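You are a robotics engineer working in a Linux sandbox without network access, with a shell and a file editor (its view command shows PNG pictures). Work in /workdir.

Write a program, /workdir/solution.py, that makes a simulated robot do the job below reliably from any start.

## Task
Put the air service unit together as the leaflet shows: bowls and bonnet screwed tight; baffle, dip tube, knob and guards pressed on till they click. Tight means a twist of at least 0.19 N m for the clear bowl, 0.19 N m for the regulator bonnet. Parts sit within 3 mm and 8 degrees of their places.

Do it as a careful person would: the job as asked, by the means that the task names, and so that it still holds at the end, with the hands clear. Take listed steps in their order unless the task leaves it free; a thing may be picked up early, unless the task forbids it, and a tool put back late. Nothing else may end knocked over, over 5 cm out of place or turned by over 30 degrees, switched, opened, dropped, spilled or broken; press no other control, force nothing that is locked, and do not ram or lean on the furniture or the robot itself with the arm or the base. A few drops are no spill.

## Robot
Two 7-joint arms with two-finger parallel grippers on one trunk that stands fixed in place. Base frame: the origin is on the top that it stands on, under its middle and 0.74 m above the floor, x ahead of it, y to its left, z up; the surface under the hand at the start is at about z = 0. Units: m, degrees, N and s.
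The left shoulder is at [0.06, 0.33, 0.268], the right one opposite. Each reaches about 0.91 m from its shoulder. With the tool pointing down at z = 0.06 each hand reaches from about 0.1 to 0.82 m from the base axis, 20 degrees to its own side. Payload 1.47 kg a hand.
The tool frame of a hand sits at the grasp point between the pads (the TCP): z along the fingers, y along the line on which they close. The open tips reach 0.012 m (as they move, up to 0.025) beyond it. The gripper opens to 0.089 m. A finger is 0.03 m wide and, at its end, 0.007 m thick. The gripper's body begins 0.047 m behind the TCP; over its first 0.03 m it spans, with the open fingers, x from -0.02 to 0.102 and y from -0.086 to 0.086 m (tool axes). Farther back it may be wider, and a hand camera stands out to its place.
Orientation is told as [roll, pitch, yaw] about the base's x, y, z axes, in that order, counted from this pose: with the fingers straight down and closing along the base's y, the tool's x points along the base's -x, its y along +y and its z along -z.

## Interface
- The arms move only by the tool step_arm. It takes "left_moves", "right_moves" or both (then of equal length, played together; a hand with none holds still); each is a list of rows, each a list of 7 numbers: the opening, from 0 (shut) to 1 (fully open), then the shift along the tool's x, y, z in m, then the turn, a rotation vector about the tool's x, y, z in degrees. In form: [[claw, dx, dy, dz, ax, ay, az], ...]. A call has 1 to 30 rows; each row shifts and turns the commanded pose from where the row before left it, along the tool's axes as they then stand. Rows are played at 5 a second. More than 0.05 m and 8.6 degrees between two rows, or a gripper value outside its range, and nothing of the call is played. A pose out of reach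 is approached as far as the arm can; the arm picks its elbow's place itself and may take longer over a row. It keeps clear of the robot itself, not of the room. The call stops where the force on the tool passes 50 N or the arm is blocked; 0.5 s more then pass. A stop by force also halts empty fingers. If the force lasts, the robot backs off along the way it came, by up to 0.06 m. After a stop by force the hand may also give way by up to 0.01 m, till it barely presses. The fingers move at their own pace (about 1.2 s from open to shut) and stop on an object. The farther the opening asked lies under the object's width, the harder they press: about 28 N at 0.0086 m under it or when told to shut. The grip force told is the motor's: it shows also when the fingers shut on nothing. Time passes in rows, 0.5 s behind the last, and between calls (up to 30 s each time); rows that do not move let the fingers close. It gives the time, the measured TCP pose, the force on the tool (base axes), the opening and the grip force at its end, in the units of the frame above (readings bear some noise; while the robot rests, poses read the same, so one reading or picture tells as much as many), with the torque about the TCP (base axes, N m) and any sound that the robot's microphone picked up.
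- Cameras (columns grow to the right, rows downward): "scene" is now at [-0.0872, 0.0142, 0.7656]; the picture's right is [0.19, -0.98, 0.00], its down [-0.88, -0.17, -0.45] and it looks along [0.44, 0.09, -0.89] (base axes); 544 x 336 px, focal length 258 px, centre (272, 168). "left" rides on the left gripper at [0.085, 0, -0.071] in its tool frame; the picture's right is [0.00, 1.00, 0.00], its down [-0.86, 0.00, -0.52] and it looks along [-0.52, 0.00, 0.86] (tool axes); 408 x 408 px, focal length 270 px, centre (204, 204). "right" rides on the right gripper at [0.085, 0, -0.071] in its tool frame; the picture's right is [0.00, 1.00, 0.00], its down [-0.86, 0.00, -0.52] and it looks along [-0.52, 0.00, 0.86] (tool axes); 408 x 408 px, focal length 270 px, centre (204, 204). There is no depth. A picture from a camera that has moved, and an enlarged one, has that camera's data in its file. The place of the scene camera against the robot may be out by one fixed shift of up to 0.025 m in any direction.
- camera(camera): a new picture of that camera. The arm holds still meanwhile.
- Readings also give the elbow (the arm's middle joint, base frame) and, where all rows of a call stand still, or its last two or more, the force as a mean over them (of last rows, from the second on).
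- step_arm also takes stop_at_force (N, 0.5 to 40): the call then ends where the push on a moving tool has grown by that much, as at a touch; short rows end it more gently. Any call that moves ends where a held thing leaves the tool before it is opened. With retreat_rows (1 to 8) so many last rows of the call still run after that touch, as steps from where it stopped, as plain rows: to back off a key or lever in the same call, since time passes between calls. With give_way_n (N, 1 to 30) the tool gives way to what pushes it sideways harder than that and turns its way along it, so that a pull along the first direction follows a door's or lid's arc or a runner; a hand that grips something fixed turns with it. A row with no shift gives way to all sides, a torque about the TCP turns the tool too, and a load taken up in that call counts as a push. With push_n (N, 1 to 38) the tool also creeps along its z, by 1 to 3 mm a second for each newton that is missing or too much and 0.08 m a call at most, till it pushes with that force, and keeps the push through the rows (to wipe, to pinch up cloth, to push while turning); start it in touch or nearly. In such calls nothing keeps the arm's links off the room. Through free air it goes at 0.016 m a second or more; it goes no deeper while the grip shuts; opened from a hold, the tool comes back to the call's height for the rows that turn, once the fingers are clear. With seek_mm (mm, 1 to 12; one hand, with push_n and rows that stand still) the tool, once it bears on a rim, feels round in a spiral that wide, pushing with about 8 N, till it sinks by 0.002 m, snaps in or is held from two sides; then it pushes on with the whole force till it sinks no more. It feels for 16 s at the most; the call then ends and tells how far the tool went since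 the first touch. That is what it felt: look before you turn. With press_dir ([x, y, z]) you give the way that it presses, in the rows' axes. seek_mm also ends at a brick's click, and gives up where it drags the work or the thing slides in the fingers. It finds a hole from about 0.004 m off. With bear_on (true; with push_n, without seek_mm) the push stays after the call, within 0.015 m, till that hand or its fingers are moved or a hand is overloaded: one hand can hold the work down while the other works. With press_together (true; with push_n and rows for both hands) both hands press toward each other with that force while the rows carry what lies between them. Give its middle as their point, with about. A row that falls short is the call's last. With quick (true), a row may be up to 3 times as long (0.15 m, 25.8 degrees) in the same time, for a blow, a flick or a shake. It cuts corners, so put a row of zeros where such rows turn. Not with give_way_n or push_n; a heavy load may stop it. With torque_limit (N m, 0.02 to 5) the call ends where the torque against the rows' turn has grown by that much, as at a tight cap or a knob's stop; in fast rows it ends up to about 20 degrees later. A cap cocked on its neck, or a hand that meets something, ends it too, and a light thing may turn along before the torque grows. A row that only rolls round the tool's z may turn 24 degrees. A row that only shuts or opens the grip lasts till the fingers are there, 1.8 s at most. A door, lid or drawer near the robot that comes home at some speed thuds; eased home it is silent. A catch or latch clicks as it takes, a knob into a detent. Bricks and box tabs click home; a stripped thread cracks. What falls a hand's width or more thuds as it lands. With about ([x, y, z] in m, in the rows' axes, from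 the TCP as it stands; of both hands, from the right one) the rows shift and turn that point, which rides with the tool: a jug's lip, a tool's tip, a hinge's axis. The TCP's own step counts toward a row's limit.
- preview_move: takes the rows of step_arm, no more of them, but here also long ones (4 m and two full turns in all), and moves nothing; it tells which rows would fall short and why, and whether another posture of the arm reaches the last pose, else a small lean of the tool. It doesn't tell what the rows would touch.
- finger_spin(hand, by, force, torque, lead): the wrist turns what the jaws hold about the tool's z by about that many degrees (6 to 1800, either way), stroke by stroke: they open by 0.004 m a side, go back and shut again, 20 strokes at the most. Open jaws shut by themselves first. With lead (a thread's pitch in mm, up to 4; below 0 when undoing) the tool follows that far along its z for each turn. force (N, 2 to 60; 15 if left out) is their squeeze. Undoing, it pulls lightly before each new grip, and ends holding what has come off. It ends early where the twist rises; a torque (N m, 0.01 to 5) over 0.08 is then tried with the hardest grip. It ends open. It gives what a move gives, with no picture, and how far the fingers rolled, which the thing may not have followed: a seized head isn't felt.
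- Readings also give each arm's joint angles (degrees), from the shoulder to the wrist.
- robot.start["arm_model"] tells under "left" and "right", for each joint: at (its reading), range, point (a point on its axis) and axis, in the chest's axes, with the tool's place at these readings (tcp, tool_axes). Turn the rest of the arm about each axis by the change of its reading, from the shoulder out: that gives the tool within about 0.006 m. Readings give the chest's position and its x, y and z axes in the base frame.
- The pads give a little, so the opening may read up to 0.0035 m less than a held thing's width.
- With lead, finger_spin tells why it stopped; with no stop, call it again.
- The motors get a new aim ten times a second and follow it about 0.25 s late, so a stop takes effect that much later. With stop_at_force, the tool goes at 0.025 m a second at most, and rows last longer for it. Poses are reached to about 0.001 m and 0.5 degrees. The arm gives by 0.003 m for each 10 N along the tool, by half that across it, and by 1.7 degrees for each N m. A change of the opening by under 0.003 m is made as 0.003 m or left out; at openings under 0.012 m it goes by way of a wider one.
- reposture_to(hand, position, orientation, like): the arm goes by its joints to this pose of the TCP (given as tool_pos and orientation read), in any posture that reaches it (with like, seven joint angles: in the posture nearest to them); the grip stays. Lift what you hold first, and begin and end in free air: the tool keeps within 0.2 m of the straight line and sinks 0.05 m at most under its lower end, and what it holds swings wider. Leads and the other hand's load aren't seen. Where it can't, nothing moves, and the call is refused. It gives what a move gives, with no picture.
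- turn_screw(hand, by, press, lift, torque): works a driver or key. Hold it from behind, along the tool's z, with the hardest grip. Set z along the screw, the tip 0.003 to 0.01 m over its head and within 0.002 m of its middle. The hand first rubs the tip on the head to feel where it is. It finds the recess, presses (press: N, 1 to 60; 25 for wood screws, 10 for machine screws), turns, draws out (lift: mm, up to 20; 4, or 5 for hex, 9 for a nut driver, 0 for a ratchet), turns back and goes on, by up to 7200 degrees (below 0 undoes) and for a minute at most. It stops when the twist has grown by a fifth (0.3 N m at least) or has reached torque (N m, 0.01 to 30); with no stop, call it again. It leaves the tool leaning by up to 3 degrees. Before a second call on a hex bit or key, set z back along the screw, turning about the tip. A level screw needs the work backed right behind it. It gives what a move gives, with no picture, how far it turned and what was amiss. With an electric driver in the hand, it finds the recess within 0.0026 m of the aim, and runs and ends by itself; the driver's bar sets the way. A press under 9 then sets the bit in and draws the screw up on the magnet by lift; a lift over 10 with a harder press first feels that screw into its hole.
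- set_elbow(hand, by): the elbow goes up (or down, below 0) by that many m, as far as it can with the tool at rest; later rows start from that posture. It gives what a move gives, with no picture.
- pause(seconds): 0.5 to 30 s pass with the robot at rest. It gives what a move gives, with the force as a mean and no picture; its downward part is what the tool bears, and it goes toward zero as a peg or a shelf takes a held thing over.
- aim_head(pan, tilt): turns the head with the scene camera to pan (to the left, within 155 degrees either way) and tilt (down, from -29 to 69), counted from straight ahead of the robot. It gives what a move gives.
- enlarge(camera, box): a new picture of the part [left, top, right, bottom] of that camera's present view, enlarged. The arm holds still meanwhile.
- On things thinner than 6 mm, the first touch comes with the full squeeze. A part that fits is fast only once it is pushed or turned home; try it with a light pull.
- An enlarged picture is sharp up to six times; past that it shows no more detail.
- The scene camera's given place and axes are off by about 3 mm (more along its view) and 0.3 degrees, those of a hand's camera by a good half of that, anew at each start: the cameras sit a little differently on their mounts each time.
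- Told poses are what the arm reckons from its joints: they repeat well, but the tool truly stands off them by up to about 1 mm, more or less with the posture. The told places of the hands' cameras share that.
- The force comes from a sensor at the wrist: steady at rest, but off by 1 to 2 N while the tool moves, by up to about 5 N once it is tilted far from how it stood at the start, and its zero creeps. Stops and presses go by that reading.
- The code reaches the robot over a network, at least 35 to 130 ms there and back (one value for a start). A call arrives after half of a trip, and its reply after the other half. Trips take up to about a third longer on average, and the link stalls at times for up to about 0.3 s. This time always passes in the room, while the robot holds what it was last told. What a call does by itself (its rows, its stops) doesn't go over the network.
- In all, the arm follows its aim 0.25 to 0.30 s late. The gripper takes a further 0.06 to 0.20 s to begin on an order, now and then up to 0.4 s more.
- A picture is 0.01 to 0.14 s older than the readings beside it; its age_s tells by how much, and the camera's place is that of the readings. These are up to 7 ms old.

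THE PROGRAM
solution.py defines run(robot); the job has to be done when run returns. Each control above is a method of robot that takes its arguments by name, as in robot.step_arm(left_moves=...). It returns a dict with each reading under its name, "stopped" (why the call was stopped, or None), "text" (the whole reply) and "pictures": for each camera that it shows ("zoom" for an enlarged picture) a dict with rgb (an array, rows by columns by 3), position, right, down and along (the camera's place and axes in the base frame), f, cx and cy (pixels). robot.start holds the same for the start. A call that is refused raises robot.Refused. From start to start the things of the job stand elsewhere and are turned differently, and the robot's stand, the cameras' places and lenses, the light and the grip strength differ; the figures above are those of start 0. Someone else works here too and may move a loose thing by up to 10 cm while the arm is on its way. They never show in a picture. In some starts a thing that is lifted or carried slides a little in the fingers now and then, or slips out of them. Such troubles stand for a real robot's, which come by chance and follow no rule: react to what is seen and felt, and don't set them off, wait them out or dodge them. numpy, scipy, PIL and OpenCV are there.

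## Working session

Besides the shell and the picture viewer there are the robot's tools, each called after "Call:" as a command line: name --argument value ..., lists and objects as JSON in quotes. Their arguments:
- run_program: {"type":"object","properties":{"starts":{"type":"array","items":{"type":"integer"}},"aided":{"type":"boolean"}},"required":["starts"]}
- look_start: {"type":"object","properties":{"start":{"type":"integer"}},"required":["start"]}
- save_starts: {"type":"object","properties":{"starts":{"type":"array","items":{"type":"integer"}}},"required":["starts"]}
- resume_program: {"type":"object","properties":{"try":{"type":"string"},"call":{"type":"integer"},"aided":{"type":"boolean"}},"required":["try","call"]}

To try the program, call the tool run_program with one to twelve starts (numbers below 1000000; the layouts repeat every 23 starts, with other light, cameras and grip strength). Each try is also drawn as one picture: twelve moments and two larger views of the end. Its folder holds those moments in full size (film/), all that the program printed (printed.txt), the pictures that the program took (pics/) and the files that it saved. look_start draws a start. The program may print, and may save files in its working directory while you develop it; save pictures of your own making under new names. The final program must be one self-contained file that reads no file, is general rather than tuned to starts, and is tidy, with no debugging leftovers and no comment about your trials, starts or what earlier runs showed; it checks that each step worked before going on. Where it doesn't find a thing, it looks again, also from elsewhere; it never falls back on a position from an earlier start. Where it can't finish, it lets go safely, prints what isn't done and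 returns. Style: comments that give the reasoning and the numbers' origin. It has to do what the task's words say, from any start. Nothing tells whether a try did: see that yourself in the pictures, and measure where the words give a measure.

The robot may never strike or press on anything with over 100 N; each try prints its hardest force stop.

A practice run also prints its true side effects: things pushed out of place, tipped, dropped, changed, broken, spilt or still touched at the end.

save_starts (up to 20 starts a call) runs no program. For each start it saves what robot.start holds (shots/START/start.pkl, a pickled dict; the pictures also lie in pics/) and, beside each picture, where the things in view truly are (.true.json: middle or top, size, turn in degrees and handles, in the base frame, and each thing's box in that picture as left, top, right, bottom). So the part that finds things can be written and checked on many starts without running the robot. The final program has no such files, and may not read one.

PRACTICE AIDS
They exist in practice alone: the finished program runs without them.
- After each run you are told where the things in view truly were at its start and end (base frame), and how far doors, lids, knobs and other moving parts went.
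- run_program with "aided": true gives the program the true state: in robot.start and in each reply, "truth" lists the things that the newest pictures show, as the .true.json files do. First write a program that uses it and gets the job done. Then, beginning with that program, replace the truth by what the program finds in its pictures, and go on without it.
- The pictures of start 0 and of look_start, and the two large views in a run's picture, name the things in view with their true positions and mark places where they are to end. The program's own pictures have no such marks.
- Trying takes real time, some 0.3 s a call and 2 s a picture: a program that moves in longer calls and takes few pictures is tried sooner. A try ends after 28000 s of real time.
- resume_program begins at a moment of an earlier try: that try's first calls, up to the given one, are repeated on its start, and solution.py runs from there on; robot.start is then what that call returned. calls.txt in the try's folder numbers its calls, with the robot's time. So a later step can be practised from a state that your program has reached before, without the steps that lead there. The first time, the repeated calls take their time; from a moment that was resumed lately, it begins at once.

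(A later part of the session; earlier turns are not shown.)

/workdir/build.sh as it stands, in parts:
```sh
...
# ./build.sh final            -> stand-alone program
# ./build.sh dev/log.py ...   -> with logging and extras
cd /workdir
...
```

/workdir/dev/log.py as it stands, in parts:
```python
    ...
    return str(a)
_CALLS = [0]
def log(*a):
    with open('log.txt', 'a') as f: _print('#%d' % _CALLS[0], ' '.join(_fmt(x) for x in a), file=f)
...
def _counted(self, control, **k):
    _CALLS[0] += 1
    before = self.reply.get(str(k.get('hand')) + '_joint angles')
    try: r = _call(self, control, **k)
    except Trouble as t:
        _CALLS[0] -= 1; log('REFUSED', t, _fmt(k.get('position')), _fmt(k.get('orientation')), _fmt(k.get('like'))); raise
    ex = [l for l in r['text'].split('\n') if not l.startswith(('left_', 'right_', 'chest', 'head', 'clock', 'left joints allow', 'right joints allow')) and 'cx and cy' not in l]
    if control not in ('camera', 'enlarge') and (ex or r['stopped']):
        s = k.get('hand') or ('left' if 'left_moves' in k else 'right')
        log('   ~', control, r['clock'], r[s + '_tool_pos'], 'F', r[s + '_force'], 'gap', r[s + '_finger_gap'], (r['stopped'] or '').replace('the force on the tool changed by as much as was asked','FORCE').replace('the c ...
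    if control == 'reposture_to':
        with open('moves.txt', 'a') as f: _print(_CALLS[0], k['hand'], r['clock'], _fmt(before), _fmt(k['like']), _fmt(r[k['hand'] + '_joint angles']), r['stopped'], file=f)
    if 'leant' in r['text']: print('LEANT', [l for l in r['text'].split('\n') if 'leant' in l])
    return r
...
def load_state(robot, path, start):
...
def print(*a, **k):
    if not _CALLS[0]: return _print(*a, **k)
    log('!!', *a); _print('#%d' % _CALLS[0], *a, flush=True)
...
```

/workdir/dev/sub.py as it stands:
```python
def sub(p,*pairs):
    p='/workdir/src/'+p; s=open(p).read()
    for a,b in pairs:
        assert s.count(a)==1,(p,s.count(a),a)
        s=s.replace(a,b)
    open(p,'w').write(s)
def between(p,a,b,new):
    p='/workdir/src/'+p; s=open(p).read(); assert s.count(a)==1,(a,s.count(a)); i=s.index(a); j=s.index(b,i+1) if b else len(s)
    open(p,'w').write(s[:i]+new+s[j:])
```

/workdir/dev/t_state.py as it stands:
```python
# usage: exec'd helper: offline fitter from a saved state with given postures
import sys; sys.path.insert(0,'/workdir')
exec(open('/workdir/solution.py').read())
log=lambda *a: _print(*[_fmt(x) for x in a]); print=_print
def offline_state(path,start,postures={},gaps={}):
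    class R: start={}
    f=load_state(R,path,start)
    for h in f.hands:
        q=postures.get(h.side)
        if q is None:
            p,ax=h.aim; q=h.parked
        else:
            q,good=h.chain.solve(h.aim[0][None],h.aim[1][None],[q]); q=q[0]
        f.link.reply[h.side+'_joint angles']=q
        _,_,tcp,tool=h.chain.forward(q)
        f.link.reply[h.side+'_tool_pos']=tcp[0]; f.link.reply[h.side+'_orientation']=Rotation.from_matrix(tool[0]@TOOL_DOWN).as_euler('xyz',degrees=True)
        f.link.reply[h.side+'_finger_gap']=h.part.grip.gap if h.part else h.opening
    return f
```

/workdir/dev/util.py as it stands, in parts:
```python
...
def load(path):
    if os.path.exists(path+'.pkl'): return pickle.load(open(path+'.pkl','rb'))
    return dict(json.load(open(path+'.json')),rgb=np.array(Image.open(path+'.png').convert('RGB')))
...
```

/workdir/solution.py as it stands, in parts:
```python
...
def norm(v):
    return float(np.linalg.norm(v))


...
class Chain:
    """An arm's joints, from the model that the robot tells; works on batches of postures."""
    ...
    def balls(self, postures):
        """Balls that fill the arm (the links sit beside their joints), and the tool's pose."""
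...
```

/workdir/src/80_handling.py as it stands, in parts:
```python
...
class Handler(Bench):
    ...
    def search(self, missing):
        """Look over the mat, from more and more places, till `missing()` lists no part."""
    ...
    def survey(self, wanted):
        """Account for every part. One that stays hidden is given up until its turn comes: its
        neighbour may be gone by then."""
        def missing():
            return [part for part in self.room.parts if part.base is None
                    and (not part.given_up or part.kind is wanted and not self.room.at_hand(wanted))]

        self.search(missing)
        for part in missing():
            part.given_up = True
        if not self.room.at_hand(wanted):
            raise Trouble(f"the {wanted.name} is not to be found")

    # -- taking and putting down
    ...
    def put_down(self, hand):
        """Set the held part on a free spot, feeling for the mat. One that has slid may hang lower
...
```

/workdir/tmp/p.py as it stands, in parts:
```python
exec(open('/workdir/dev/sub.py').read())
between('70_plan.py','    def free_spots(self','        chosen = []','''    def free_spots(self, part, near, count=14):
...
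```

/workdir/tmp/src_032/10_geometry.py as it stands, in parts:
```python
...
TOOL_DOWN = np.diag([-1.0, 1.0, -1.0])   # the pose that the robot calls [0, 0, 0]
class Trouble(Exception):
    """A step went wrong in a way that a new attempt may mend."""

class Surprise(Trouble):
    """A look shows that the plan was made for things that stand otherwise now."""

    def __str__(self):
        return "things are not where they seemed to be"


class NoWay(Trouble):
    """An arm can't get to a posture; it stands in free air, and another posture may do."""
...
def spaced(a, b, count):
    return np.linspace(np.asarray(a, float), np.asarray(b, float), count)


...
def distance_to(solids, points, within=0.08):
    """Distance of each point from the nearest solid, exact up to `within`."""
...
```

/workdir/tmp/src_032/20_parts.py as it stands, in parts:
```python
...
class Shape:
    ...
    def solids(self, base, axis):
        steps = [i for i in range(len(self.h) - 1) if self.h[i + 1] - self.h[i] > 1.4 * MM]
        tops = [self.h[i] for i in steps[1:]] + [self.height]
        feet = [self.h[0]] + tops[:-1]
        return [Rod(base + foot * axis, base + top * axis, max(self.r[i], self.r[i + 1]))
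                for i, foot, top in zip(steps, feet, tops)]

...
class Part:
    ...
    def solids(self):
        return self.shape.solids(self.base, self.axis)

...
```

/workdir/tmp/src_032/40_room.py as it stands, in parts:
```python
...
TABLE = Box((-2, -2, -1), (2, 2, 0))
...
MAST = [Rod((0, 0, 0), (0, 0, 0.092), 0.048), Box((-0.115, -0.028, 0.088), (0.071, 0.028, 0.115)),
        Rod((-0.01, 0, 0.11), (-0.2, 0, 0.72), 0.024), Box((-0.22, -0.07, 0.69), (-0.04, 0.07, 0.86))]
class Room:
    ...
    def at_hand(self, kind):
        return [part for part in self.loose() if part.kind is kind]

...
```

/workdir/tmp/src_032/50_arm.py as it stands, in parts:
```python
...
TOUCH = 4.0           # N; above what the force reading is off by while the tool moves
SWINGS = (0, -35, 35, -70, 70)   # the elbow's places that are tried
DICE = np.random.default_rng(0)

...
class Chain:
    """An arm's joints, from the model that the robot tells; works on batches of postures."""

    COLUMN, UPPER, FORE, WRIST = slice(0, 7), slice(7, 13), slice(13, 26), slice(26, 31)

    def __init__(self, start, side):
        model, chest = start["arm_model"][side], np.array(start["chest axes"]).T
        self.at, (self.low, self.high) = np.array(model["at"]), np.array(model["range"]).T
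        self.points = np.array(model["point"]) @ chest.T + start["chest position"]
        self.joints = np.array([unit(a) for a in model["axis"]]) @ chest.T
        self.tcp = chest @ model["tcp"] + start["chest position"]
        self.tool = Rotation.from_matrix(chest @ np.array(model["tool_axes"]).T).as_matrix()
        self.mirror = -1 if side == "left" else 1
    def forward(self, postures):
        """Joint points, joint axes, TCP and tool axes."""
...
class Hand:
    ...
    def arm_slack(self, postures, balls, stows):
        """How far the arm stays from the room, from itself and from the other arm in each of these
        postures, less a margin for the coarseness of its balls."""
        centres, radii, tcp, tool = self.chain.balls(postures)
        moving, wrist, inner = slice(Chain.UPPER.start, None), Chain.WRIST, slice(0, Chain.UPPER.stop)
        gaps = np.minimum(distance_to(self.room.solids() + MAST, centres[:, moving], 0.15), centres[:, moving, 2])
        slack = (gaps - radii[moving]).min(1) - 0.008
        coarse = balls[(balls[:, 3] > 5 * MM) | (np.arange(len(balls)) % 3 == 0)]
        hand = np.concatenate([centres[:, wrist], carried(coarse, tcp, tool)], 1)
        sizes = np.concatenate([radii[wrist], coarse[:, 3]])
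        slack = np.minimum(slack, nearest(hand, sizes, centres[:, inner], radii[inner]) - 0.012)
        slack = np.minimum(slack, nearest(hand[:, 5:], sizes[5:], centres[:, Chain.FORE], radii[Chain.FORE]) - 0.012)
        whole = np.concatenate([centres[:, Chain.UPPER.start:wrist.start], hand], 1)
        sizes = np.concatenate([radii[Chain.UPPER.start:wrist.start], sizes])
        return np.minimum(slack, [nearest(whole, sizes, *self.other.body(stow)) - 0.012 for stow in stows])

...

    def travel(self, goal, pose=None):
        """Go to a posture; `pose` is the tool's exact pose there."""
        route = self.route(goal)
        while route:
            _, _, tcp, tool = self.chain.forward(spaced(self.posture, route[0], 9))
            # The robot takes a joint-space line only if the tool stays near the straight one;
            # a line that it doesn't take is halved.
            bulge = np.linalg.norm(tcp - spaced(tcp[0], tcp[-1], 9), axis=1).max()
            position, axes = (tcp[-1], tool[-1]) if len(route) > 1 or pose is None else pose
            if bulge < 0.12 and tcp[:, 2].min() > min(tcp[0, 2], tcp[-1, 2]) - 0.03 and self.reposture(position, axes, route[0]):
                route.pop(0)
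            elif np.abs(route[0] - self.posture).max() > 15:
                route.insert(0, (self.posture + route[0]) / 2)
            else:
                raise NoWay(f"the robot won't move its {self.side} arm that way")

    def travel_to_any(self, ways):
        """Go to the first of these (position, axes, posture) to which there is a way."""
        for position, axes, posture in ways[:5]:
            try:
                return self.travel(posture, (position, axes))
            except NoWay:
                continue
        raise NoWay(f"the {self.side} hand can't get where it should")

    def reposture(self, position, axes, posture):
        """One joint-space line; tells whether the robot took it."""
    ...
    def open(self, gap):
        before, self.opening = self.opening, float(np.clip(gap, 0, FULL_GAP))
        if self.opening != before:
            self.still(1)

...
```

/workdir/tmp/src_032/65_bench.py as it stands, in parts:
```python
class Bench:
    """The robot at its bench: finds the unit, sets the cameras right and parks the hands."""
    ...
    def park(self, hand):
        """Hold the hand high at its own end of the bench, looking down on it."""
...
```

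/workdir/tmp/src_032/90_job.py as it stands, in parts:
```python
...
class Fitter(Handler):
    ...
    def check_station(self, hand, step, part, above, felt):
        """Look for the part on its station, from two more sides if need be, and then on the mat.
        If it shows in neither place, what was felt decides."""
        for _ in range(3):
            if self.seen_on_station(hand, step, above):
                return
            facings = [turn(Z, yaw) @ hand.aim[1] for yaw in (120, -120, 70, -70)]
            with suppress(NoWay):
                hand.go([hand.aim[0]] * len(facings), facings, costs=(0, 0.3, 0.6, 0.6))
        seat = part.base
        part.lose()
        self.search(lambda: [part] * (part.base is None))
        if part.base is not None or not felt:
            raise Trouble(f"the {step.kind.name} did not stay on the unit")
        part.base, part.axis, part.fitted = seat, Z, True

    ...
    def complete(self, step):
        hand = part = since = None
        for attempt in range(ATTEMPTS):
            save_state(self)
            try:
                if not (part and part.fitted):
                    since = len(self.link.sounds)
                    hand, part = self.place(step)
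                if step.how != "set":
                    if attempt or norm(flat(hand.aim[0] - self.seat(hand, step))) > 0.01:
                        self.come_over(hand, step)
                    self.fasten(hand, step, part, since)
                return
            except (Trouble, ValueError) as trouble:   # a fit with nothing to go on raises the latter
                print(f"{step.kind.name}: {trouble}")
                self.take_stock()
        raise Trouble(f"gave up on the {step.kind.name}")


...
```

```bash
cd /workdir && cat > tmp/mv2.py <<'EOF'
import numpy as np
from scipy.optimize import least_squares
R=np.load('/workdir/tmp/mv.npy'); dt,mx,seg,bul,path,rot=R[:,1],R[:,2],R[:,4],R[:,5],R[:,6],R[:,7]; J=R[:,11:]
def pred(p): return p[0]+np.max(np.column_stack([J*p[1:8],path*p[8],rot*p[9]]),1)
r=least_squares(lambda p:pred(p)-dt,[0.7]+[0.021]*7+[3,0.01],loss='cauchy',f_scale=0.1,x_scale=[1]+[0.02]*7+[3,0.01]); print(r.x.round(4))
e=dt-pred(r.x); print(np.percentile(e,[1,10,50,75,90,95,99]).round(2))
print('err dt max j seg bul path rot sink off')
for i in np.argsort(-e)[:45]: print('%.2f'%e[i],R[i,1:10].round(3).tolist())
print('largest seg with small err'); ok=np.flatnonzero(e<0.15)
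for i in ok[np.argsort(-seg[ok])[:12]]: print('%.2f'%e[i],R[i,1:10].round(3).tolist())
for lo,hi in zip(np.arange(0,0.2,0.02),np.arange(0.02,0.22,0.02)):
    m=(seg>=lo)&(seg<hi); print('seg %.2f'%lo,m.sum(),(e[m]>0.2).sum())
EOF
python3 tmp/mv2.py
```

```text
[0.8173 0.0192 0.0193 0.0187 0.02   0.0199 0.0196 0.0194 1.8532 0.01  ]
[-0.14 -0.08  0.01  0.05  0.12  0.68  0.8 ]
err dt max j seg bul path rot sink off
0.89 [2.6, 47.539, 2.0, 0.038, 0.041, 0.299, 86.706, 0.0, 0.144]
0.83 [3.0, 70.304, 0.0, 0.021, 0.023, 0.225, 29.774, 0.0, 0.504]
0.81 [2.0, 19.193, 0.0, 0.005, 0.005, 0.137, 15.585, 0.0, 8.693]
0.80 [4.0, 124.036, 0.0, 0.067, 0.067, 0.453, 149.512, 0.0, 0.375]
0.80 [4.8, 164.006, 6.0, 0.184, 0.248, 0.721, 308.766, 0.0, 2.332]
0.78 [3.0, 72.284, 6.0, 0.088, 0.088, 0.548, 19.832, 0.006, 1.1]
0.78 [4.7, 160.167, 6.0, 0.024, 0.026, 0.258, 129.65, 0.0, 2.104]
0.77 [2.2, 31.049, 4.0, 0.002, 0.004, 0.154, 29.655, 0.0, 1.029]
0.76 [2.4, 42.697, 1.0, 0.03, 0.032, 0.263, 26.906, 0.0, 0.759]
0.76 [3.6, 104.515, 6.0, 0.012, 0.013, 0.228, 59.028, 0.0, 1.22]
0.75 [2.9, 68.517, 6.0, 0.137, 0.138, 0.59, 30.909, 0.0, 0.517]
0.75 [2.8, 63.465, 6.0, 0.016, 0.016, 0.304, 86.342, 0.0, 2.104]
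0.75 [3.9, 120.302, 6.0, 0.098, 0.129, 0.538, 100.865, 0.0, 13.7]
0.75 [2.8, 63.816, 6.0, 0.051, 0.051, 0.435, 20.495, 0.0, 2.354]
0.75 [2.2, 33.019, 1.0, 0.006, 0.011, 0.086, 50.637, 0.0, 2.275]
0.74 [2.6, 52.465, 1.0, 0.022, 0.024, 0.147, 67.498, 0.0, 2.292]
0.72 [3.2, 83.807, 6.0, 0.014, 0.05, 0.189, 165.551, 0.0, 3.651]
0.71 [2.2, 34.326, 5.0, 0.024, 0.025, 0.268, 54.555, 0.0, 5.8]
0.69 [2.4, 46.418, 0.0, 0.045, 0.046, 0.34, 85.635, 0.0, 3.418]
0.68 [2.6, 57.37, 0.0, 0.025, 0.025, 0.241, 42.382, 0.0, 1.97]
0.67 [5.4, 202.091, 6.0, 0.101, 0.11, 0.308, 209.416, 0.0, 34.668]
0.64 [4.7, 163.179, 4.0, 0.04, 0.042, 0.366, 169.307, 0.027, 1.525]
0.64 [1.7, 12.749, 0.0, 0.002, 0.002, 0.08, 0.792, 0.0, 3.249]
0.23 [2.5, 75.719, 0.0, 0.048, 0.051, 0.359, 71.509, 0.011, 1.181]
0.22 [3.1, 106.387, 6.0, 0.058, 0.06, 0.548, 112.112, 0.004, 0.184]
0.19 [4.1, 159.797, 6.0, 0.037, 0.038, 0.325, 152.043, 0.0, 1.1]
0.18 [3.6, 134.249, 6.0, 0.098, 0.098, 0.29, 188.969, 0.0, 1.2]
0.16 [3.3, 121.02, 0.0, 0.071, 0.08, 0.57, 75.217, 0.0, 3.22]
0.16 [2.3, 66.513, 4.0, 0.039, 0.045, 0.422, 69.643, 0.0, 1.367]
0.15 [4.3, 173.555, 0.0, 0.051, 0.052, 0.429, 75.086, 0.024, 3.145]
0.15 [1.8, 42.913, 1.0, 0.01, 0.012, 0.148, 60.739, 0.001, 0.513]
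0.15 [5.1, 213.016, 6.0, 0.017, 0.019, 0.155, 235.097, 0.0, 0.284]
0.15 [5.5, 233.895, 6.0, 0.051, 0.055, 0.307, 193.035, 0.0, 0.554]
0.15 [1.7, 37.006, 1.0, 0.016, 0.016, 0.178, 19.087, 0.0, 2.652]
0.14 [4.5, 184.609, 0.0, 0.148, 0.148, 0.639, 214.963, 0.0, 1.289]
0.14 [3.3, 120.794, 6.0, 0.098, 0.129, 0.54, 101.086, 0.0, 15.1]
0.14 [1.7, 37.367, 1.0, 0.016, 0.016, 0.178, 19.195, 0.0, 3.683]
0.13 [2.8, 96.704, 0.0, 0.074, 0.088, 0.264, 61.38, 0.043, 1.5]
0.12 [2.2, 64.927, 6.0, 0.094, 0.096, 0.558, 65.882, 0.0, 0.131]
0.12 [2.4, 76.185, 0.0, 0.065, 0.066, 0.204, 115.984, 0.0, 0.525]
0.12 [2.0, 55.336, 0.0, 0.035, 0.035, 0.361, 78.461, 0.004, 0.364]
0.12 [1.6, 34.537, 0.0, 0.048, 0.048, 0.348, 44.482, 0.0, 1.637]
0.12 [3.6, 137.398, 6.0, 0.027, 0.027, 0.327, 174.91, 0.0, 3.448]
0.11 [3.0, 107.935, 0.0, 0.026, 0.042, 0.249, 118.295, 0.0, 1.035]
0.11 [2.9, 102.853, 0.0, 0.042, 0.042, 0.241, 138.926, 0.0, 0.3]
largest seg with small err
0.07 [4.2, 172.785, 0.0, 0.267, 0.278, 0.69, 163.91, 0.0, 0.919]
0.07 [4.9, 209.382, 0.0, 0.238, 0.247, 0.738, 256.948, 0.0, 2.282]
0.01 [3.3, 128.852, 0.0, 0.199, 0.202, 0.731, 87.346, 0.001, 0.852]
-0.02 [4.6, 198.139, 0.0, 0.172, 0.187, 0.533, 238.03, 0.0, 2.89]
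0.02 [2.9, 106.38, 6.0, 0.162, 0.167, 0.669, 202.626, 0.034, 3.285]
0.04 [3.8, 153.681, 0.0, 0.162, 0.163, 0.396, 170.512, 0.0, 3.038]
0.03 [4.2, 174.692, 0.0, 0.152, 0.159, 0.477, 70.91, 0.0, 2.492]
0.14 [4.5, 184.609, 0.0, 0.148, 0.148, 0.639, 214.963, 0.0, 1.289]
-0.06 [4.3, 184.922, 0.0, 0.147, 0.147, 0.638, 214.846, 0.0, 1.384]
0.06 [5.5, 238.624, 6.0, 0.146, 0.146, 0.786, 221.802, 0.0, 0.295]
-0.06 [6.0, 273.424, 0.0, 0.145, 0.173, 0.729, 289.321, 0.0, 5.124]
-0.02 [4.6, 198.293, 0.0, 0.144, 0.159, 0.585, 369.968, 0.0, 4.993]
seg 0.00 113 7
seg 0.02 98 7
seg 0.04 63 5
seg 0.06 52 1
seg 0.08 24 2
seg 0.10 14 1
seg 0.12 11 1
seg 0.14 8 0
seg 0.16 3 0
seg 0.18 2 1
```

```bash
cd /workdir && cat runs/035_start28/moves.txt | tail -5 | cut -c1-220; cat > tmp/fw.py <<'EOF'
exec(open('/workdir/dev/t_state.py').read()); np.set_printoptions(suppress=True,linewidth=160)
f=offline_state('032_start28/state555',5,{'left':np.array([102.26,-39.36,0,167.86,-6.81,80.87,-10.7])}); h=f.hands[0]
q0=np.array([ 99.4,-39.6,2.8,168.,-5.4,80.6,-11.8]); g=np.array([ 30.8,12.7,-35.,131.3,-24.3,90.5,154.9])
def show(n,p):
    pts,_,tcp,tool=h.chain.forward(p); print(n,np.round(p,1),'tcp',tcp[0].round(3),'rpy',Rotation.from_matrix(tool[0]@TOOL_DOWN).as_euler('xyz',degrees=True).round(1),'wrist',pts[0,4].round(3),'flange',pts[0,6].round(3))
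import ast,re
for l in open('/workdir/runs/035_start28/moves.txt').readlines()[-3:-2]+open('/workdir/runs/034_start28/moves.txt').readlines():
    a,b,c=(np.array(ast.literal_eval(x)) for x in re.findall(r'\[.*?\]',l)); s=(c[6]-a[6])/(b[6]-a[6])
    show('from',a); show('stop',c); show('lin ',a+s*(b-a)); show('goal',b); print(s,'via if half',(a+(c-a)*0.5/s).round(0)); show('via',a+(c-a)*0.5/s); show('mid',(a+b)/2)
EOF
python3 tmp/fw.py; python3 - <<'EOF'
import pickle
out,ch=pickle.load(open('/workdir/runs/036_start0/moves.pkl','rb'))
print(out[3][-1]); print(ch['low'],ch['high'])
EOF
```

```text
579 left 793.9 [45.8, -0.6, -23.4, 140.6, -19.6, 87.9, 113.2] [99.4, -39.6, 2.8, 168.0, -5.4, 80.6, -11.8] [97.8, -40.2, 4.5, 168.2, -4.4, 80.7, -12.8] None
581 left 796.4 [97.7, -40.2, 4.5, 168.2, -4.4, 80.7, -12.7] [85.68, -29.14, -4.76, 160.66, -9.18, 82.58, 21.54] [83.0, -29.5, -1.9, 160.8, -8.2, 82.4, 20.5] None
583 left 799.6 [83.0, -29.5, -1.9, 160.8, -8.2, 82.4, 20.4] [30.8, 12.7, -35.0, 131.3, -24.3, 90.5, 154.9] [58.2, -48.8, -16.0, 168.2, -19.7, 73.3, 71.7] stopped (left hand): the arm was blocked (forearm on something out
585 left 802.2 [58.2, -48.7, -16.0, 168.2, -19.7, 73.3, 71.6] [65.1, -13.45, -16.1, 149.65, -14.85, 85.55, 71.55] [62.6, -13.3, -13.6, 149.7, -14.4, 85.4, 71.1] None
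587 left 805.8 [62.6, -13.4, -13.6, 149.7, -14.4, 85.4, 71.1] [30.8, 12.7, -35.0, 131.3, -24.3, 90.5, 154.9] [31.2, 13.0, -35.4, 131.3, -24.2, 90.6, 155.0] None
from [ 83.  -29.5  -1.9 160.8  -8.2  82.4  20.4] tcp [0.112 0.199 0.135] rpy [-18.6 -29.3 120.1] wrist [0.093 0.123 0.381] flange [0.105 0.115 0.259]
stop [ 58.2 -48.8 -16.  168.2 -19.7  73.3  71.7] tcp [0.212 0.233 0.138] rpy [ -14.1    0.7 -165.2] wrist [0.183 0.235 0.394] flange [0.219 0.197 0.283]
lin  [ 63.1 -13.4 -14.5 149.5 -14.3  85.5  71.7] tcp [0.213 0.233 0.138] rpy [ -42.4   -5.9 -162.9] wrist [0.246 0.125 0.37 ] flange [0.254 0.14  0.248]
goal [ 30.8  12.7 -35.  131.3 -24.3  90.5 154.9] tcp [0.299 0.464 0.142] rpy [  0.1  59.9 -30. ] wrist [0.437 0.346 0.325] flange [0.411 0.399 0.217]
0.3814126394052045 via if half [ 50. -55. -20. 171. -23.  70.  88.]
via [ 50.5 -54.8 -20.4 170.5 -23.3  70.5  87.6] tcp [0.235 0.251 0.138] rpy [  -6.9    4.  -141.3] wrist [0.19  0.274 0.392] flange [0.238 0.231 0.287]
mid [ 56.9  -8.4 -18.4 146.  -16.2  86.4  87.6] tcp [0.244 0.262 0.137] rpy [ -45.3    6.5 -142.4] wrist [0.295 0.148 0.362] flange [0.299 0.17  0.241]
from [ 99.4 -39.6   2.8 168.   -5.4  80.6 -11.8] tcp [0.062 0.21  0.124] rpy [ -0.2 -29.8  64.9] wrist [0.023 0.164 0.375] flange [0.03  0.142 0.254]
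stop [ 83.6 -47.9 -12.8 168.4  -8.2  76.7   8.5] tcp [0.109 0.186 0.135] rpy [ -0.1 -17.6 109. ] wrist [0.12  0.187 0.393] flange [0.123 0.143 0.278]
lin  [ 91.  -33.2  -1.8 163.5  -7.7  81.8   8.5] tcp [0.09  0.201 0.131] rpy [-10.9 -30.9  98.4] wrist [0.064 0.135 0.379] flange [0.073 0.122 0.257]
goal [ 30.8  12.7 -35.  131.3 -24.3  90.5 154.9] tcp [0.298 0.464 0.142] rpy [  0.  60. -30.] wrist [0.437 0.346 0.325] flange [0.41  0.399 0.217]
0.12179025677945764 via if half [ 35. -74. -61. 170. -17.  65.  72.]
via [ 34.5 -73.7 -61.2 169.6 -16.9  64.6  71.5] tcp [0.275 0.26  0.175] rpy [  24.6  -35.5 -127.8] wrist [0.199 0.437 0.347] flange [0.274 0.36  0.286]
mid [ 65.1 -13.4 -16.1 149.7 -14.9  85.6  71.5] tcp [0.213 0.233 0.137] rpy [ -42.6   -6.1 -163.8] wrist [0.245 0.124 0.369] flange [0.252 0.139 0.247]
clock: 27.3
left_tool_pos: [0.4532, 0.3099, 0.4]
left_orientation: [0.2, 60.1, 66.7]
left_force: [-0.3, -0.3, 0.1]
left_moment: [0.04, -0.03, 0.03]
left_finger_gap: 0.0889
left_grip_force: 0.0
left_joint angles: [-80.0, 19.5, 68.5, 92.8, 33.5, 112.4, -116.4]
left_elbow: [0.128, 0.436, 0.5379]
right_tool_pos: [0.3604, -0.2309, 0.3995]
right_orientation: [0.1, 0.2, -179.8]
right_force: [0.2, 0.1, 0.1]
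right_moment: [-0.01, 0.03, -0.01]
right_finger_gap: 0.0889
right_grip_force: 0.0
right_joint angles: [18.2, -29.4, 0.1, 116.1, -0.1, 93.1, 18.1]
right_elbow: [-0.0328, -0.3599, 0.549]
chest position: [0.0002, -0.0001, 0.2681]
chest axes: [[1.0, 0.0001, 0.0], [-0.0001, 1.0, 0.0], [0.0, 0.0, 1.0]]
head pan, tilt: [11.1, 63.2]
[-175. -116. -175.   -3. -175.  -95. -175.] [175. 118. 175. 181. 175. 178. 175.]
```

```bash
cd /workdir && cat > tmp/mv3.py <<'EOF'
exec(open('/workdir/solution.py').read()); exec(open('/workdir/dev/util.py').read()); print=_print; np.set_printoptions(suppress=True,linewidth=160)
E=[]
for f in glob.glob('/workdir/runs/036_start*/moves.pkl'):
    out,ch=pickle.load(open(f,'rb')); c=Chain.__new__(Chain); c.__dict__.update(ch)
    for q0,g,got,ok,dt,text in out:
        b=c.balls(np.array([g,got]))[0]; E.append((np.linalg.norm(b[0]-b[1],axis=1).max(),*g,*(got-g)))
E=np.array(E); print(np.percentile(E[:,0],[50,75,90,95,99,100]).round(4))
for e in E[np.argsort(-E[:,0])[:14]]: print(e[0].round(3),e[1:8].round(0),e[8:].round(0))
EOF
python3 tmp/mv3.py
```

```text
[0.0043 0.0099 0.0167 0.0226 0.0312 0.2223]
0.222 [   1. -101.  -35.  171.    8.   67.  -50.] [-35.  19.  18.  -3.  34.  18. -32.]
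0.036 [-165.  -64.   35.  137.   61.  139.   42.] [ 7.  4. -1.  1. -1. -6.  4.]
0.035 [  36.    2.    0.   95.   25.  121. -143.] [-24.  -0.  24.   0.  -0.  -1.   0.]
0.033 [  36.    2.    0.   95.   25.  121. -143.] [-22.   0.  23.  -0.  -0.  -0.   1.]
0.031 [-40.  -1.  35. 120.  51.  66.  72.] [ 21.   0. -21.   0.  -0.  -0.   0.]
0.03 [-105.  -47.   35.  135.   69.  130. -126.] [ 7.  3. -4.  0. -2. -5.  2.]
0.029 [120. -85.   0. 161. -42.  86.  66.] [-5. -0.  2.  0.  3. -3. -3.]
0.026 [140. -57. -35. 149. -58.  93. -73.] [-5.  3.  2.  0.  2. -4. -2.]
0.026 [  72.    3.  -35.  107.   12.  130. -169.] [-17.  -0.  18.   0.  -0.  -0.   1.]
0.025 [ 18.   1. -35.  89.   1.  90. 116.] [-17.   0.  17.  -0.  -0.   0.   0.]
0.025 [136. -42. -35. 124. -57. 124. -54.] [-7.  2.  3.  1.  2. -4. -2.]
0.024 [136. -42. -35. 124. -57. 124. -54.] [-6.  3.  3.  0.  2. -4. -3.]
0.024 [ -41.  -70.   35.  146.   14.   57. -153.] [ 4.  2. -2.  0. -5. -1.  4.]
0.024 [ 79. -44. -50. 121. -34.  91.  74.] [-5.  3.  2.  1.  3. -2. -3.]
```

```bash
cd /workdir && ./build.sh dev/log.py && (timeout 500 python3 dev/t_plan.py 1 5 6 9 2 10 > tmp/plan_old.txt 2>&1 &) ; sleep 3; python3 - <<'EOF'
exec(open('dev/sub.py').read())
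sub('50_arm.py',
('''    COLUMN, UPPER, FORE, WRIST = slice(0, 7), slice(7, 13), slice(13, 26), slice(26, 31)
''','''    UPPER, FORE, WRIST, ELBOW = slice(7, 13), slice(13, 26), slice(26, 31), slice(7, 20)   # of its balls
'''),
('''        postures, less a margin for the coarseness of its balls."""''',
'''        postures, less a margin for the coarseness of its balls. The elbow gets 30 mm, since the
        robot sets it up to that far from where it is asked to, and a wall doesn't give."""'''),
('''        gaps = np.minimum(distance_to(self.room.solids() + MAST, centres[:, moving], 0.15), centres[:, moving, 2])
        slack = (gaps - radii[moving]).min(1) - 0.008
''','''        margins = np.full(len(radii), 0.008)
        margins[Chain.ELBOW] = 0.03
        gaps = np.minimum(distance_to(self.room.solids(), centres[:, moving], 0.15) - margins[moving],
                          distance_to(MAST + [TABLE], centres[:, moving], 0.15) - 0.008)
        slack = (gaps - radii[moving]).min(1)
'''))
between('50_arm.py','    def travel(self, goal, pose=None):','    def travel_to_any','''    def travel(self, goal, pose=None):
        """Go to a posture; `pose` is the tool's exact pose there. On a long move the robot strays
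        from the joints' straight line by a hand's width and more, so the route is given in legs."""
        route = [self.posture] + self.route(goal)
        legs = [leg for a, b in zip(route, route[1:]) for leg in spaced(a, b, 2 + int(np.abs(b - a).max() / LEG))[1:]]
        for leg in legs:
            _, _, tcp, tool = self.chain.forward(leg)
            if not self.reposture(*(pose if pose and leg is legs[-1] else (tcp[0], tool[0])), leg):
                raise NoWay(f"the robot won't move its {self.side} arm that way")

''')
sub('50_arm.py',('''SWINGS = (0, -35, 35, -70, 70)   # the elbow's places that are tried
''','''LEG = 36              # degrees that a joint turns at most in one move through free air
SWINGS = (0, -35, 35, -70, 70)   # the elbow's places that are tried
'''))
p='dev/log.py'; s=open(p).read()
s=s.replace("""    if 'leant' in r['text']""","""    if control in ('reposture_to', 'step_arm', 'finger_spin') and _FIT[0] and _FIT[0].room:
        h = _FIT[0].hands[(k.get('hand') or ('left' if 'left_moves' in k else 'right')) == 'right']
        c, radii, _, _ = h.chain.balls(h.posture); g = distance_to(h.room.solids(), c[0, 7:], 0.15) - radii[7:]
        if g.min() < 0.025: log('NEAR', control, h.side, g.argmin() + 7, g.min(), h.posture)
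    if 'leant' in r['text']""")
s=s.replace("_CALLS = [0]\n","""_CALLS = [0]; _FIT = [None]
_binit = Bench.__init__
def _binit2(self, robot): _binit(self, robot); _FIT[0] = self
Bench.__init__ = _binit2
""")
open(p,'w').write(s)
EOF
grep -n "COLUMN" src/*; ./build.sh dev/log.py; timeout 500 python3 dev/t_plan.py 1 5 6 9 2 10 > tmp/plan_new.txt 2>&1; sleep 5; cat tmp/plan_old.txt; echo; cat tmp/plan_new.txt
```

```text
2327 solution.py
2333 solution.py
1 mainspr:L1.4(-15>-15)R0.1 bonnet:unseen 23s
5 filtere:R0.6(15>15)L0.1 diptube:R0.9(0>0)R2.3(-30>64)R0.1 poppet spring:unseen poppet:unseen diaphra:R4.2(-30>-30)L0.1 bonnet:unseen bowl:L0.6(-15>-15)R1.0(-30>60)R0.3 guard:R1.1(0>0)R1.1(-30>60)R0.1 56s
6 baffle:R1.6(-15>-15)R0.2 diptube:R1.2(0>0)R2.4(-30>64)R0.2 mainspr:L1.7 springb:R2.6(-30>-30)R0.2 33s
9 swirlri:L1.9(-30>-30)L0.6 baffle:R2.0(-15>-15)R0.1 poppet spring:unseen diaphra:L2.1(-30>-30)L0.1 mainspr:L0.9(-30>-30)L0.1 knob:R1.0(-30>-30)R0.5 bowl:R3.2(0>78)R0.4(-15>-27)R0.2 45s
2 swirlri:L2.2(-30>-30)R0.1 diaphra:R1.8(-30>-30)L0.1 28s
10 poppet spring:unseen poppet:unseen mainspr:L0.7(-30>-30)L0.1 bowl:L2.4(0>78)R0.4(0>12)R0.1 guard:L2.2(0>74)L0.4(0>-16)L0.1 26s

1 mainspr:L1.4(-15>-15)R0.1 bonnet:unseen 23s
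5 filtere:R0.6(15>15)L0.1 diptube:R0.9(0>0)R2.3(-30>64)R0.1 poppet spring:unseen poppet:unseen diaphra:R4.2(-30>-30)L0.1 bonnet:unseen bowl:L0.6(-15>-15)R1.0(-30>60)R0.3 guard:R1.1(0>0)R1.1(-30>60)R0.1 57s
6 baffle:R1.6(-15>-15)R0.2 diptube:R1.2(0>0)R2.4(-30>64)R0.2 mainspr:L1.7 springb:R2.6(-30>-30)R0.2 34s
9 swirlri:L1.9(-30>-30)L0.6 baffle:R2.0(-15>-15)R0.1 poppet spring:unseen diaphra:L2.1(-30>-30)L0.1 mainspr:L0.9(-30>-30)L0.1 knob:R1.0(-30>-30)R0.5 bowl:R3.2(0>78)R0.4(-15>-27)R0.2 46s
2 swirlri:L2.2(-30>-30)R0.1 diaphra:R1.8(-30>-30)L0.1 27s
10 poppet spring:unseen poppet:unseen mainspr:L0.7(-30>-30)L0.1 bowl:L2.4(0>78)R0.4(0>12)R0.1 guard:L2.2(0>74)L0.4(0>-16)L0.1 26s
```

```bash
cd /workdir && grep -n "LEG\|ELBOW" src/*.py && sed -n '/def travel(self/,/def travel_to_any/p' src/50_arm.py && cat > dev/e16.py <<'EOF'
def run(robot):
    f = load_state(robot, '032_start28/state555', 5); h = f.hands[0]; h.aim = h.pose
    try: f.put_down(h); print('put down', h.posture); f.park(h)
    except Trouble as t: print(t, h.posture)
    print([l for l in f.link.reply['text'].split('\n') if 'hardest' in l or 'stops' in l])
EOF
./build.sh dev/log.py dev/e16.py
```

```text
src/50_arm.py:7:LEG = 36              # degrees that a joint turns at most in one move through free air
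src/50_arm.py:52:    UPPER, FORE, WRIST, ELBOW = slice(7, 13), slice(13, 26), slice(26, 31), slice(7, 20)   # of its balls
src/50_arm.py:230:        margins[Chain.ELBOW] = 0.03
src/50_arm.py:330:        legs = [leg for a, b in zip(route, route[1:]) for leg in spaced(a, b, 2 + int(np.abs(b - a).max() / LEG))[1:]]
    def travel(self, goal, pose=None):
        """Go to a posture; `pose` is the tool's exact pose there. On a long move the robot strays
        from the joints' straight line by a hand's width and more, so the route is given in legs."""
        route = [self.posture] + self.route(goal)
        legs = [leg for a, b in zip(route, route[1:]) for leg in spaced(a, b, 2 + int(np.abs(b - a).max() / LEG))[1:]]
        for leg in legs:
            _, _, tcp, tool = self.chain.forward(leg)
            if not self.reposture(*(pose if pose and leg is legs[-1] else (tcp[0], tool[0])), leg):
                raise NoWay(f"the robot won't move its {self.side} arm that way")

    def travel_to_any(self, ways):
2338 solution.py
```

Call:
resume_program --try "032_start28" --call 553 --aided true

```text
start 28: the program ran to its end; ended at 784 s after 16 calls; force stops 0; side effects: none; picture: runs/037_start28/film.png
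truly, at the start (base frame, m): swirl ring middle [0.209, -0.187, 0.005], turned -78.0 degrees; filter element middle [0.245, 0.372, 0.017], turned -37.0 degrees; regulator diaphragm middle [0.024, -0.232, 0.01], turned 82.0 degrees; main spring middle [0.385, -0.109, 0.018], turned 130.0 degrees; spring button middle [0.306, -0.324, 0.006], turned -58.0 degrees; filter baffle middle [0.372, -0.03, 0.009], turned -8.0 degrees; clear bowl middle [0.063, 0.211, 0.022], turned -115.0 degrees; bowl guard middle [0.369, 0.323, 0.026], turned -159.0 degrees; clear bowl middle [0.094, -0.048, 0.022], turned 103.0 degrees; bowl guard middle [0.199, 0.155, 0.026], turned 144.0 degrees; regulator knob middle [0.407, -0.168, 0.011], turned 171.0 degrees; dip tube middle [0.367, -0.251, 0.009], turned 40.0 degrees; leaflet middle [0.556, -0.091, 0.133], turned -88.0 degrees
truly, at the end (base frame, m): swirl ring middle [0.298, 0.078, 0.071], turned -19.0 degrees; filter element middle [0.298, 0.078, 0.093], turned -37.0 degrees; filter baffle middle [0.298, 0.078, 0.119], turned -25.0 degrees; clear bowl middle [0.287, 0.469, 0.05], turned -31.0 degrees; bowl guard middle [0.369, 0.323, 0.026], turned -159.0 degrees; clear bowl middle [0.094, -0.048, 0.022], turned 103.0 degrees; bowl guard middle [0.199, 0.155, 0.026], turned 144.0 degrees; regulator bonnet middle [0.298, -0.01, 0.11], turned -10.0 degrees; regulator knob middle [0.298, -0.01, 0.145], turned -174.0 degrees; dip tube middle [0.298, -0.098, 0.096], turned -16.0 degrees
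#566 put down [ 30.   12.3 -34.2 131.3 -24.6  90.7 154.9]
#571 []
```

```bash
cd /workdir && grep -c NEAR runs/037_start28/log.txt; cat runs/037_start28/moves.txt | cut -c1-200 | head -8; grep -n "bonnet" runs/031_start1/log.txt | cut -c1-220 | head -24; ls runs/031_start1/film
```

```text
0
556 left 761.0 [99.4, -39.6, 2.8, 168.0, -5.4, 80.6, -11.8] [85.67, -29.14, -4.76, 160.67, -9.19, 82.59, 21.54] [82.9, -28.7, -1.9, 160.6, -8.3, 82.4, 20.5] None
557 left 762.5 [82.9, -28.7, -1.9, 160.6, -8.3, 82.4, 20.5] [71.95, -18.68, -12.32, 153.33, -12.97, 84.57, 54.87] [68.4, -18.6, -8.7, 153.4, -12.3, 84.3, 54.0] None
558 left 764.0 [68.4, -18.6, -8.7, 153.4, -12.3, 84.3, 54.0] [58.22, -8.22, -19.88, 146.0, -16.76, 86.56, 88.21] [52.6, -7.9, -14.5, 145.9, -16.2, 86.5, 87.5] None
559 left 765.4 [52.6, -7.9, -14.5, 145.9, -16.2, 86.5, 87.5] [44.5, 2.25, -27.44, 138.66, -20.54, 88.54, 121.54] [40.0, 2.3, -23.0, 138.5, -20.6, 88.7, 121.7] None
560 left 766.9 [40.0, 2.3, -23.0, 138.5, -20.6, 88.7, 121.7] [30.77, 12.71, -35.0, 131.33, -24.33, 90.53, 154.88] [29.9, 12.7, -34.2, 131.2, -24.5, 90.6, 154.9] None
567 left 778.2 [30.0, 12.3, -34.2, 131.3, -24.6, 90.7, 154.9] [23.36, 3.44, -27.44, 128.58, -19.7, 91.46, 123.18] [27.6, 3.4, -31.8, 128.6, -19.5, 91.4, 122.6] None
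568 left 779.6 [27.6, 3.4, -31.8, 128.6, -19.5, 91.4, 122.6] [16.72, -5.42, -20.68, 125.86, -14.8, 92.22, 91.46] [18.6, -5.6, -22.4, 125.9, -14.9, 92.1, 91.6] None
569 left 781.1 [18.6, -5.6, -22.4, 125.9, -14.9, 92.1, 91.6] [10.08, -14.28, -13.92, 123.14, -9.9, 92.98, 59.74] [9.5, -14.3, -13.3, 123.2, -9.8, 93.0, 59.5] None
15:#76 identify [0.1641, -0.4776, 0.01] 0.0479 0.0000 0.9058 bonnet [0.1974, -0.4783, 0.0275] [-0.9808, 0.1162, -0.1564]
140:#347 plan bonnet right 0.8927 -30 -30 [6.67, 0.0, 7.01] 50.0000 64.0000 [0.0, 0.0, 0.09] None [-33.16, -22.19, 0.0, 156.3, -13.4, 73.66, -19.44] [5.6, -16.7, 1.5, 105.8, 0.5, 90.9, 7.2]
141:#352 second look [0.1601, -0.4739, 0.0216] 0.0455 0.0000 0.9133 bonnet [0.196, -0.4777, 0.0275] [-0.9814, 0.1114, -0.1564]
142:#353 measure bonnet [-1.37, 0.62, 0.0] 0.2745 0.7552 [195.98, -477.65, 27.51]
143:#355 measure bonnet [0.5143, 0.0615, 0.0] 0.0175 0.9244 [196.5, -477.59, 27.51]
144:#357 gripped bonnet 49.9000 50.0000 21.7 [-0.0367, -0.5693, 0.2868] [0.0, 0.0, 0.5]
145:#360 in hand bonnet 908 0.9931 0.7131 0.0000 49.9000 TRUE [0.1, 0.6, 0.5] tilt 100/99
146:#363 in hand bonnet 908 0.8801 0.6260 0.0000 49.9000 TRUE [0.0, -0.1, 0.5] tilt 100/99
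148:#365 put down bonnet [0.4393, -0.3402, -0.0581] [0.5, -0.1, 0.9] TRUE [-0.5, 0.5, 0.9] tilt 100/99
149:#367 plan bonnet right 1.5140 -30 69 [-46.47, 0.0, 32.1] 35.0000 49.0000 [0.0, 0.0, 0.09] None [-87.18, -21.62, 0.0, 158.43, 30.43, 61.57, 43.89] [5.6, -16.7, 1.5, 105.8, 0.5, 90.9, 7.2]
150:#371 second look [0.1795, -0.5602, 0.0216] 0.0455 0.0000 0.8707 bonnet [0.2104, -0.5386, 0.0275] [-0.8463, -0.5091, -0.1564]
151:#372 measure bonnet [-1.8, 2.69, 0.0] 1.1902 0.7709 [210.29, -538.8, 27.51]
152:#374 measure bonnet [0.4216, 0.5271, 0.0] 0.0225 0.7236 [210.71, -538.27, 27.51]
153:#376 gripped bonnet 34.3000 35.0000 20.8 [-0.0705, 0.0739, -0.1706] [-0.3, -0.2, 0.2]
154:#379 in hand bonnet 948 0.3511 0.4128 -5.0275 27.5000 TRUE?
156:#380 slid bonnet
157:#380 !! bonnet: the bonnet slipped out of the fingers
158:#461 !! bonnet: the bonnet is not to be found
159:#542 !! bonnet: the bonnet is not to be found
160:#621 !! bonnet: the bonnet is not to be found
161:#699 !! bonnet: the bonnet is not to be found
162:#778 !! bonnet: the bonnet is not to be found
163:#857 !! bonnet: the bonnet is not to be found
164:#936 !! bonnet: the bonnet is not to be found
00_0s.png
01_54s.png
02_138s.png
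03_221s.png
04_436s.png
05_672s.png
06_920s.png
07_1134s.png
08_1548s.png
09_1907s.png
10_2472s.png
11_2610s.png
```

View /workdir/runs/031_start1/film.png

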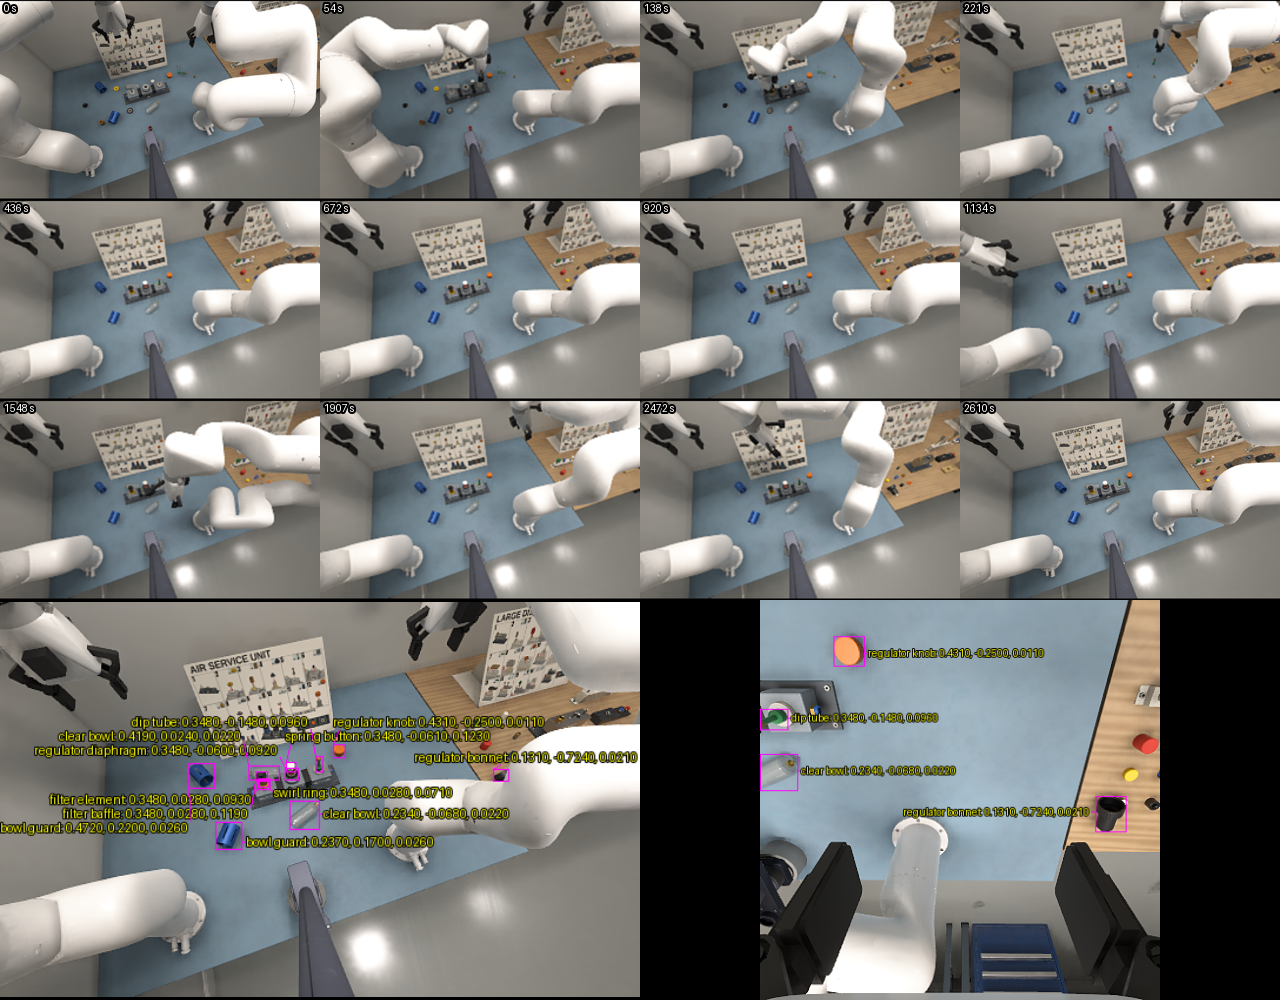

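```bash
cd /workdir && python3 - <<'EOF'
exec(open('dev/sub.py').read())
sub('10_geometry.py',('''class Surprise(Trouble):''','''class Stuck(Exception):
    """The job can't go on."""


class Surprise(Trouble):'''))
sub('80_handling.py',('''        self.search(missing)
        for part in missing():
            part.given_up = True
        if not self.room.at_hand(wanted):
            raise Trouble(f"the {wanted.name} is not to be found")
''','''        for _ in range(3):
            self.search(missing)
            for part in missing():
                part.given_up = True
            if self.room.at_hand(wanted):
                return
        raise Stuck(f"the {wanted.name} is not to be found")
'''))
sub('90_job.py',('raise Trouble(f"gave up on the','raise Stuck(f"gave up on the'),
('''    except (Trouble, ValueError) as trouble:
        print(f"Stopped''','''    except (Stuck, Trouble, ValueError) as trouble:
        print(f"Stopped'''))
EOF
./build.sh dev/log.py
```

```text
2339 solution.py
```

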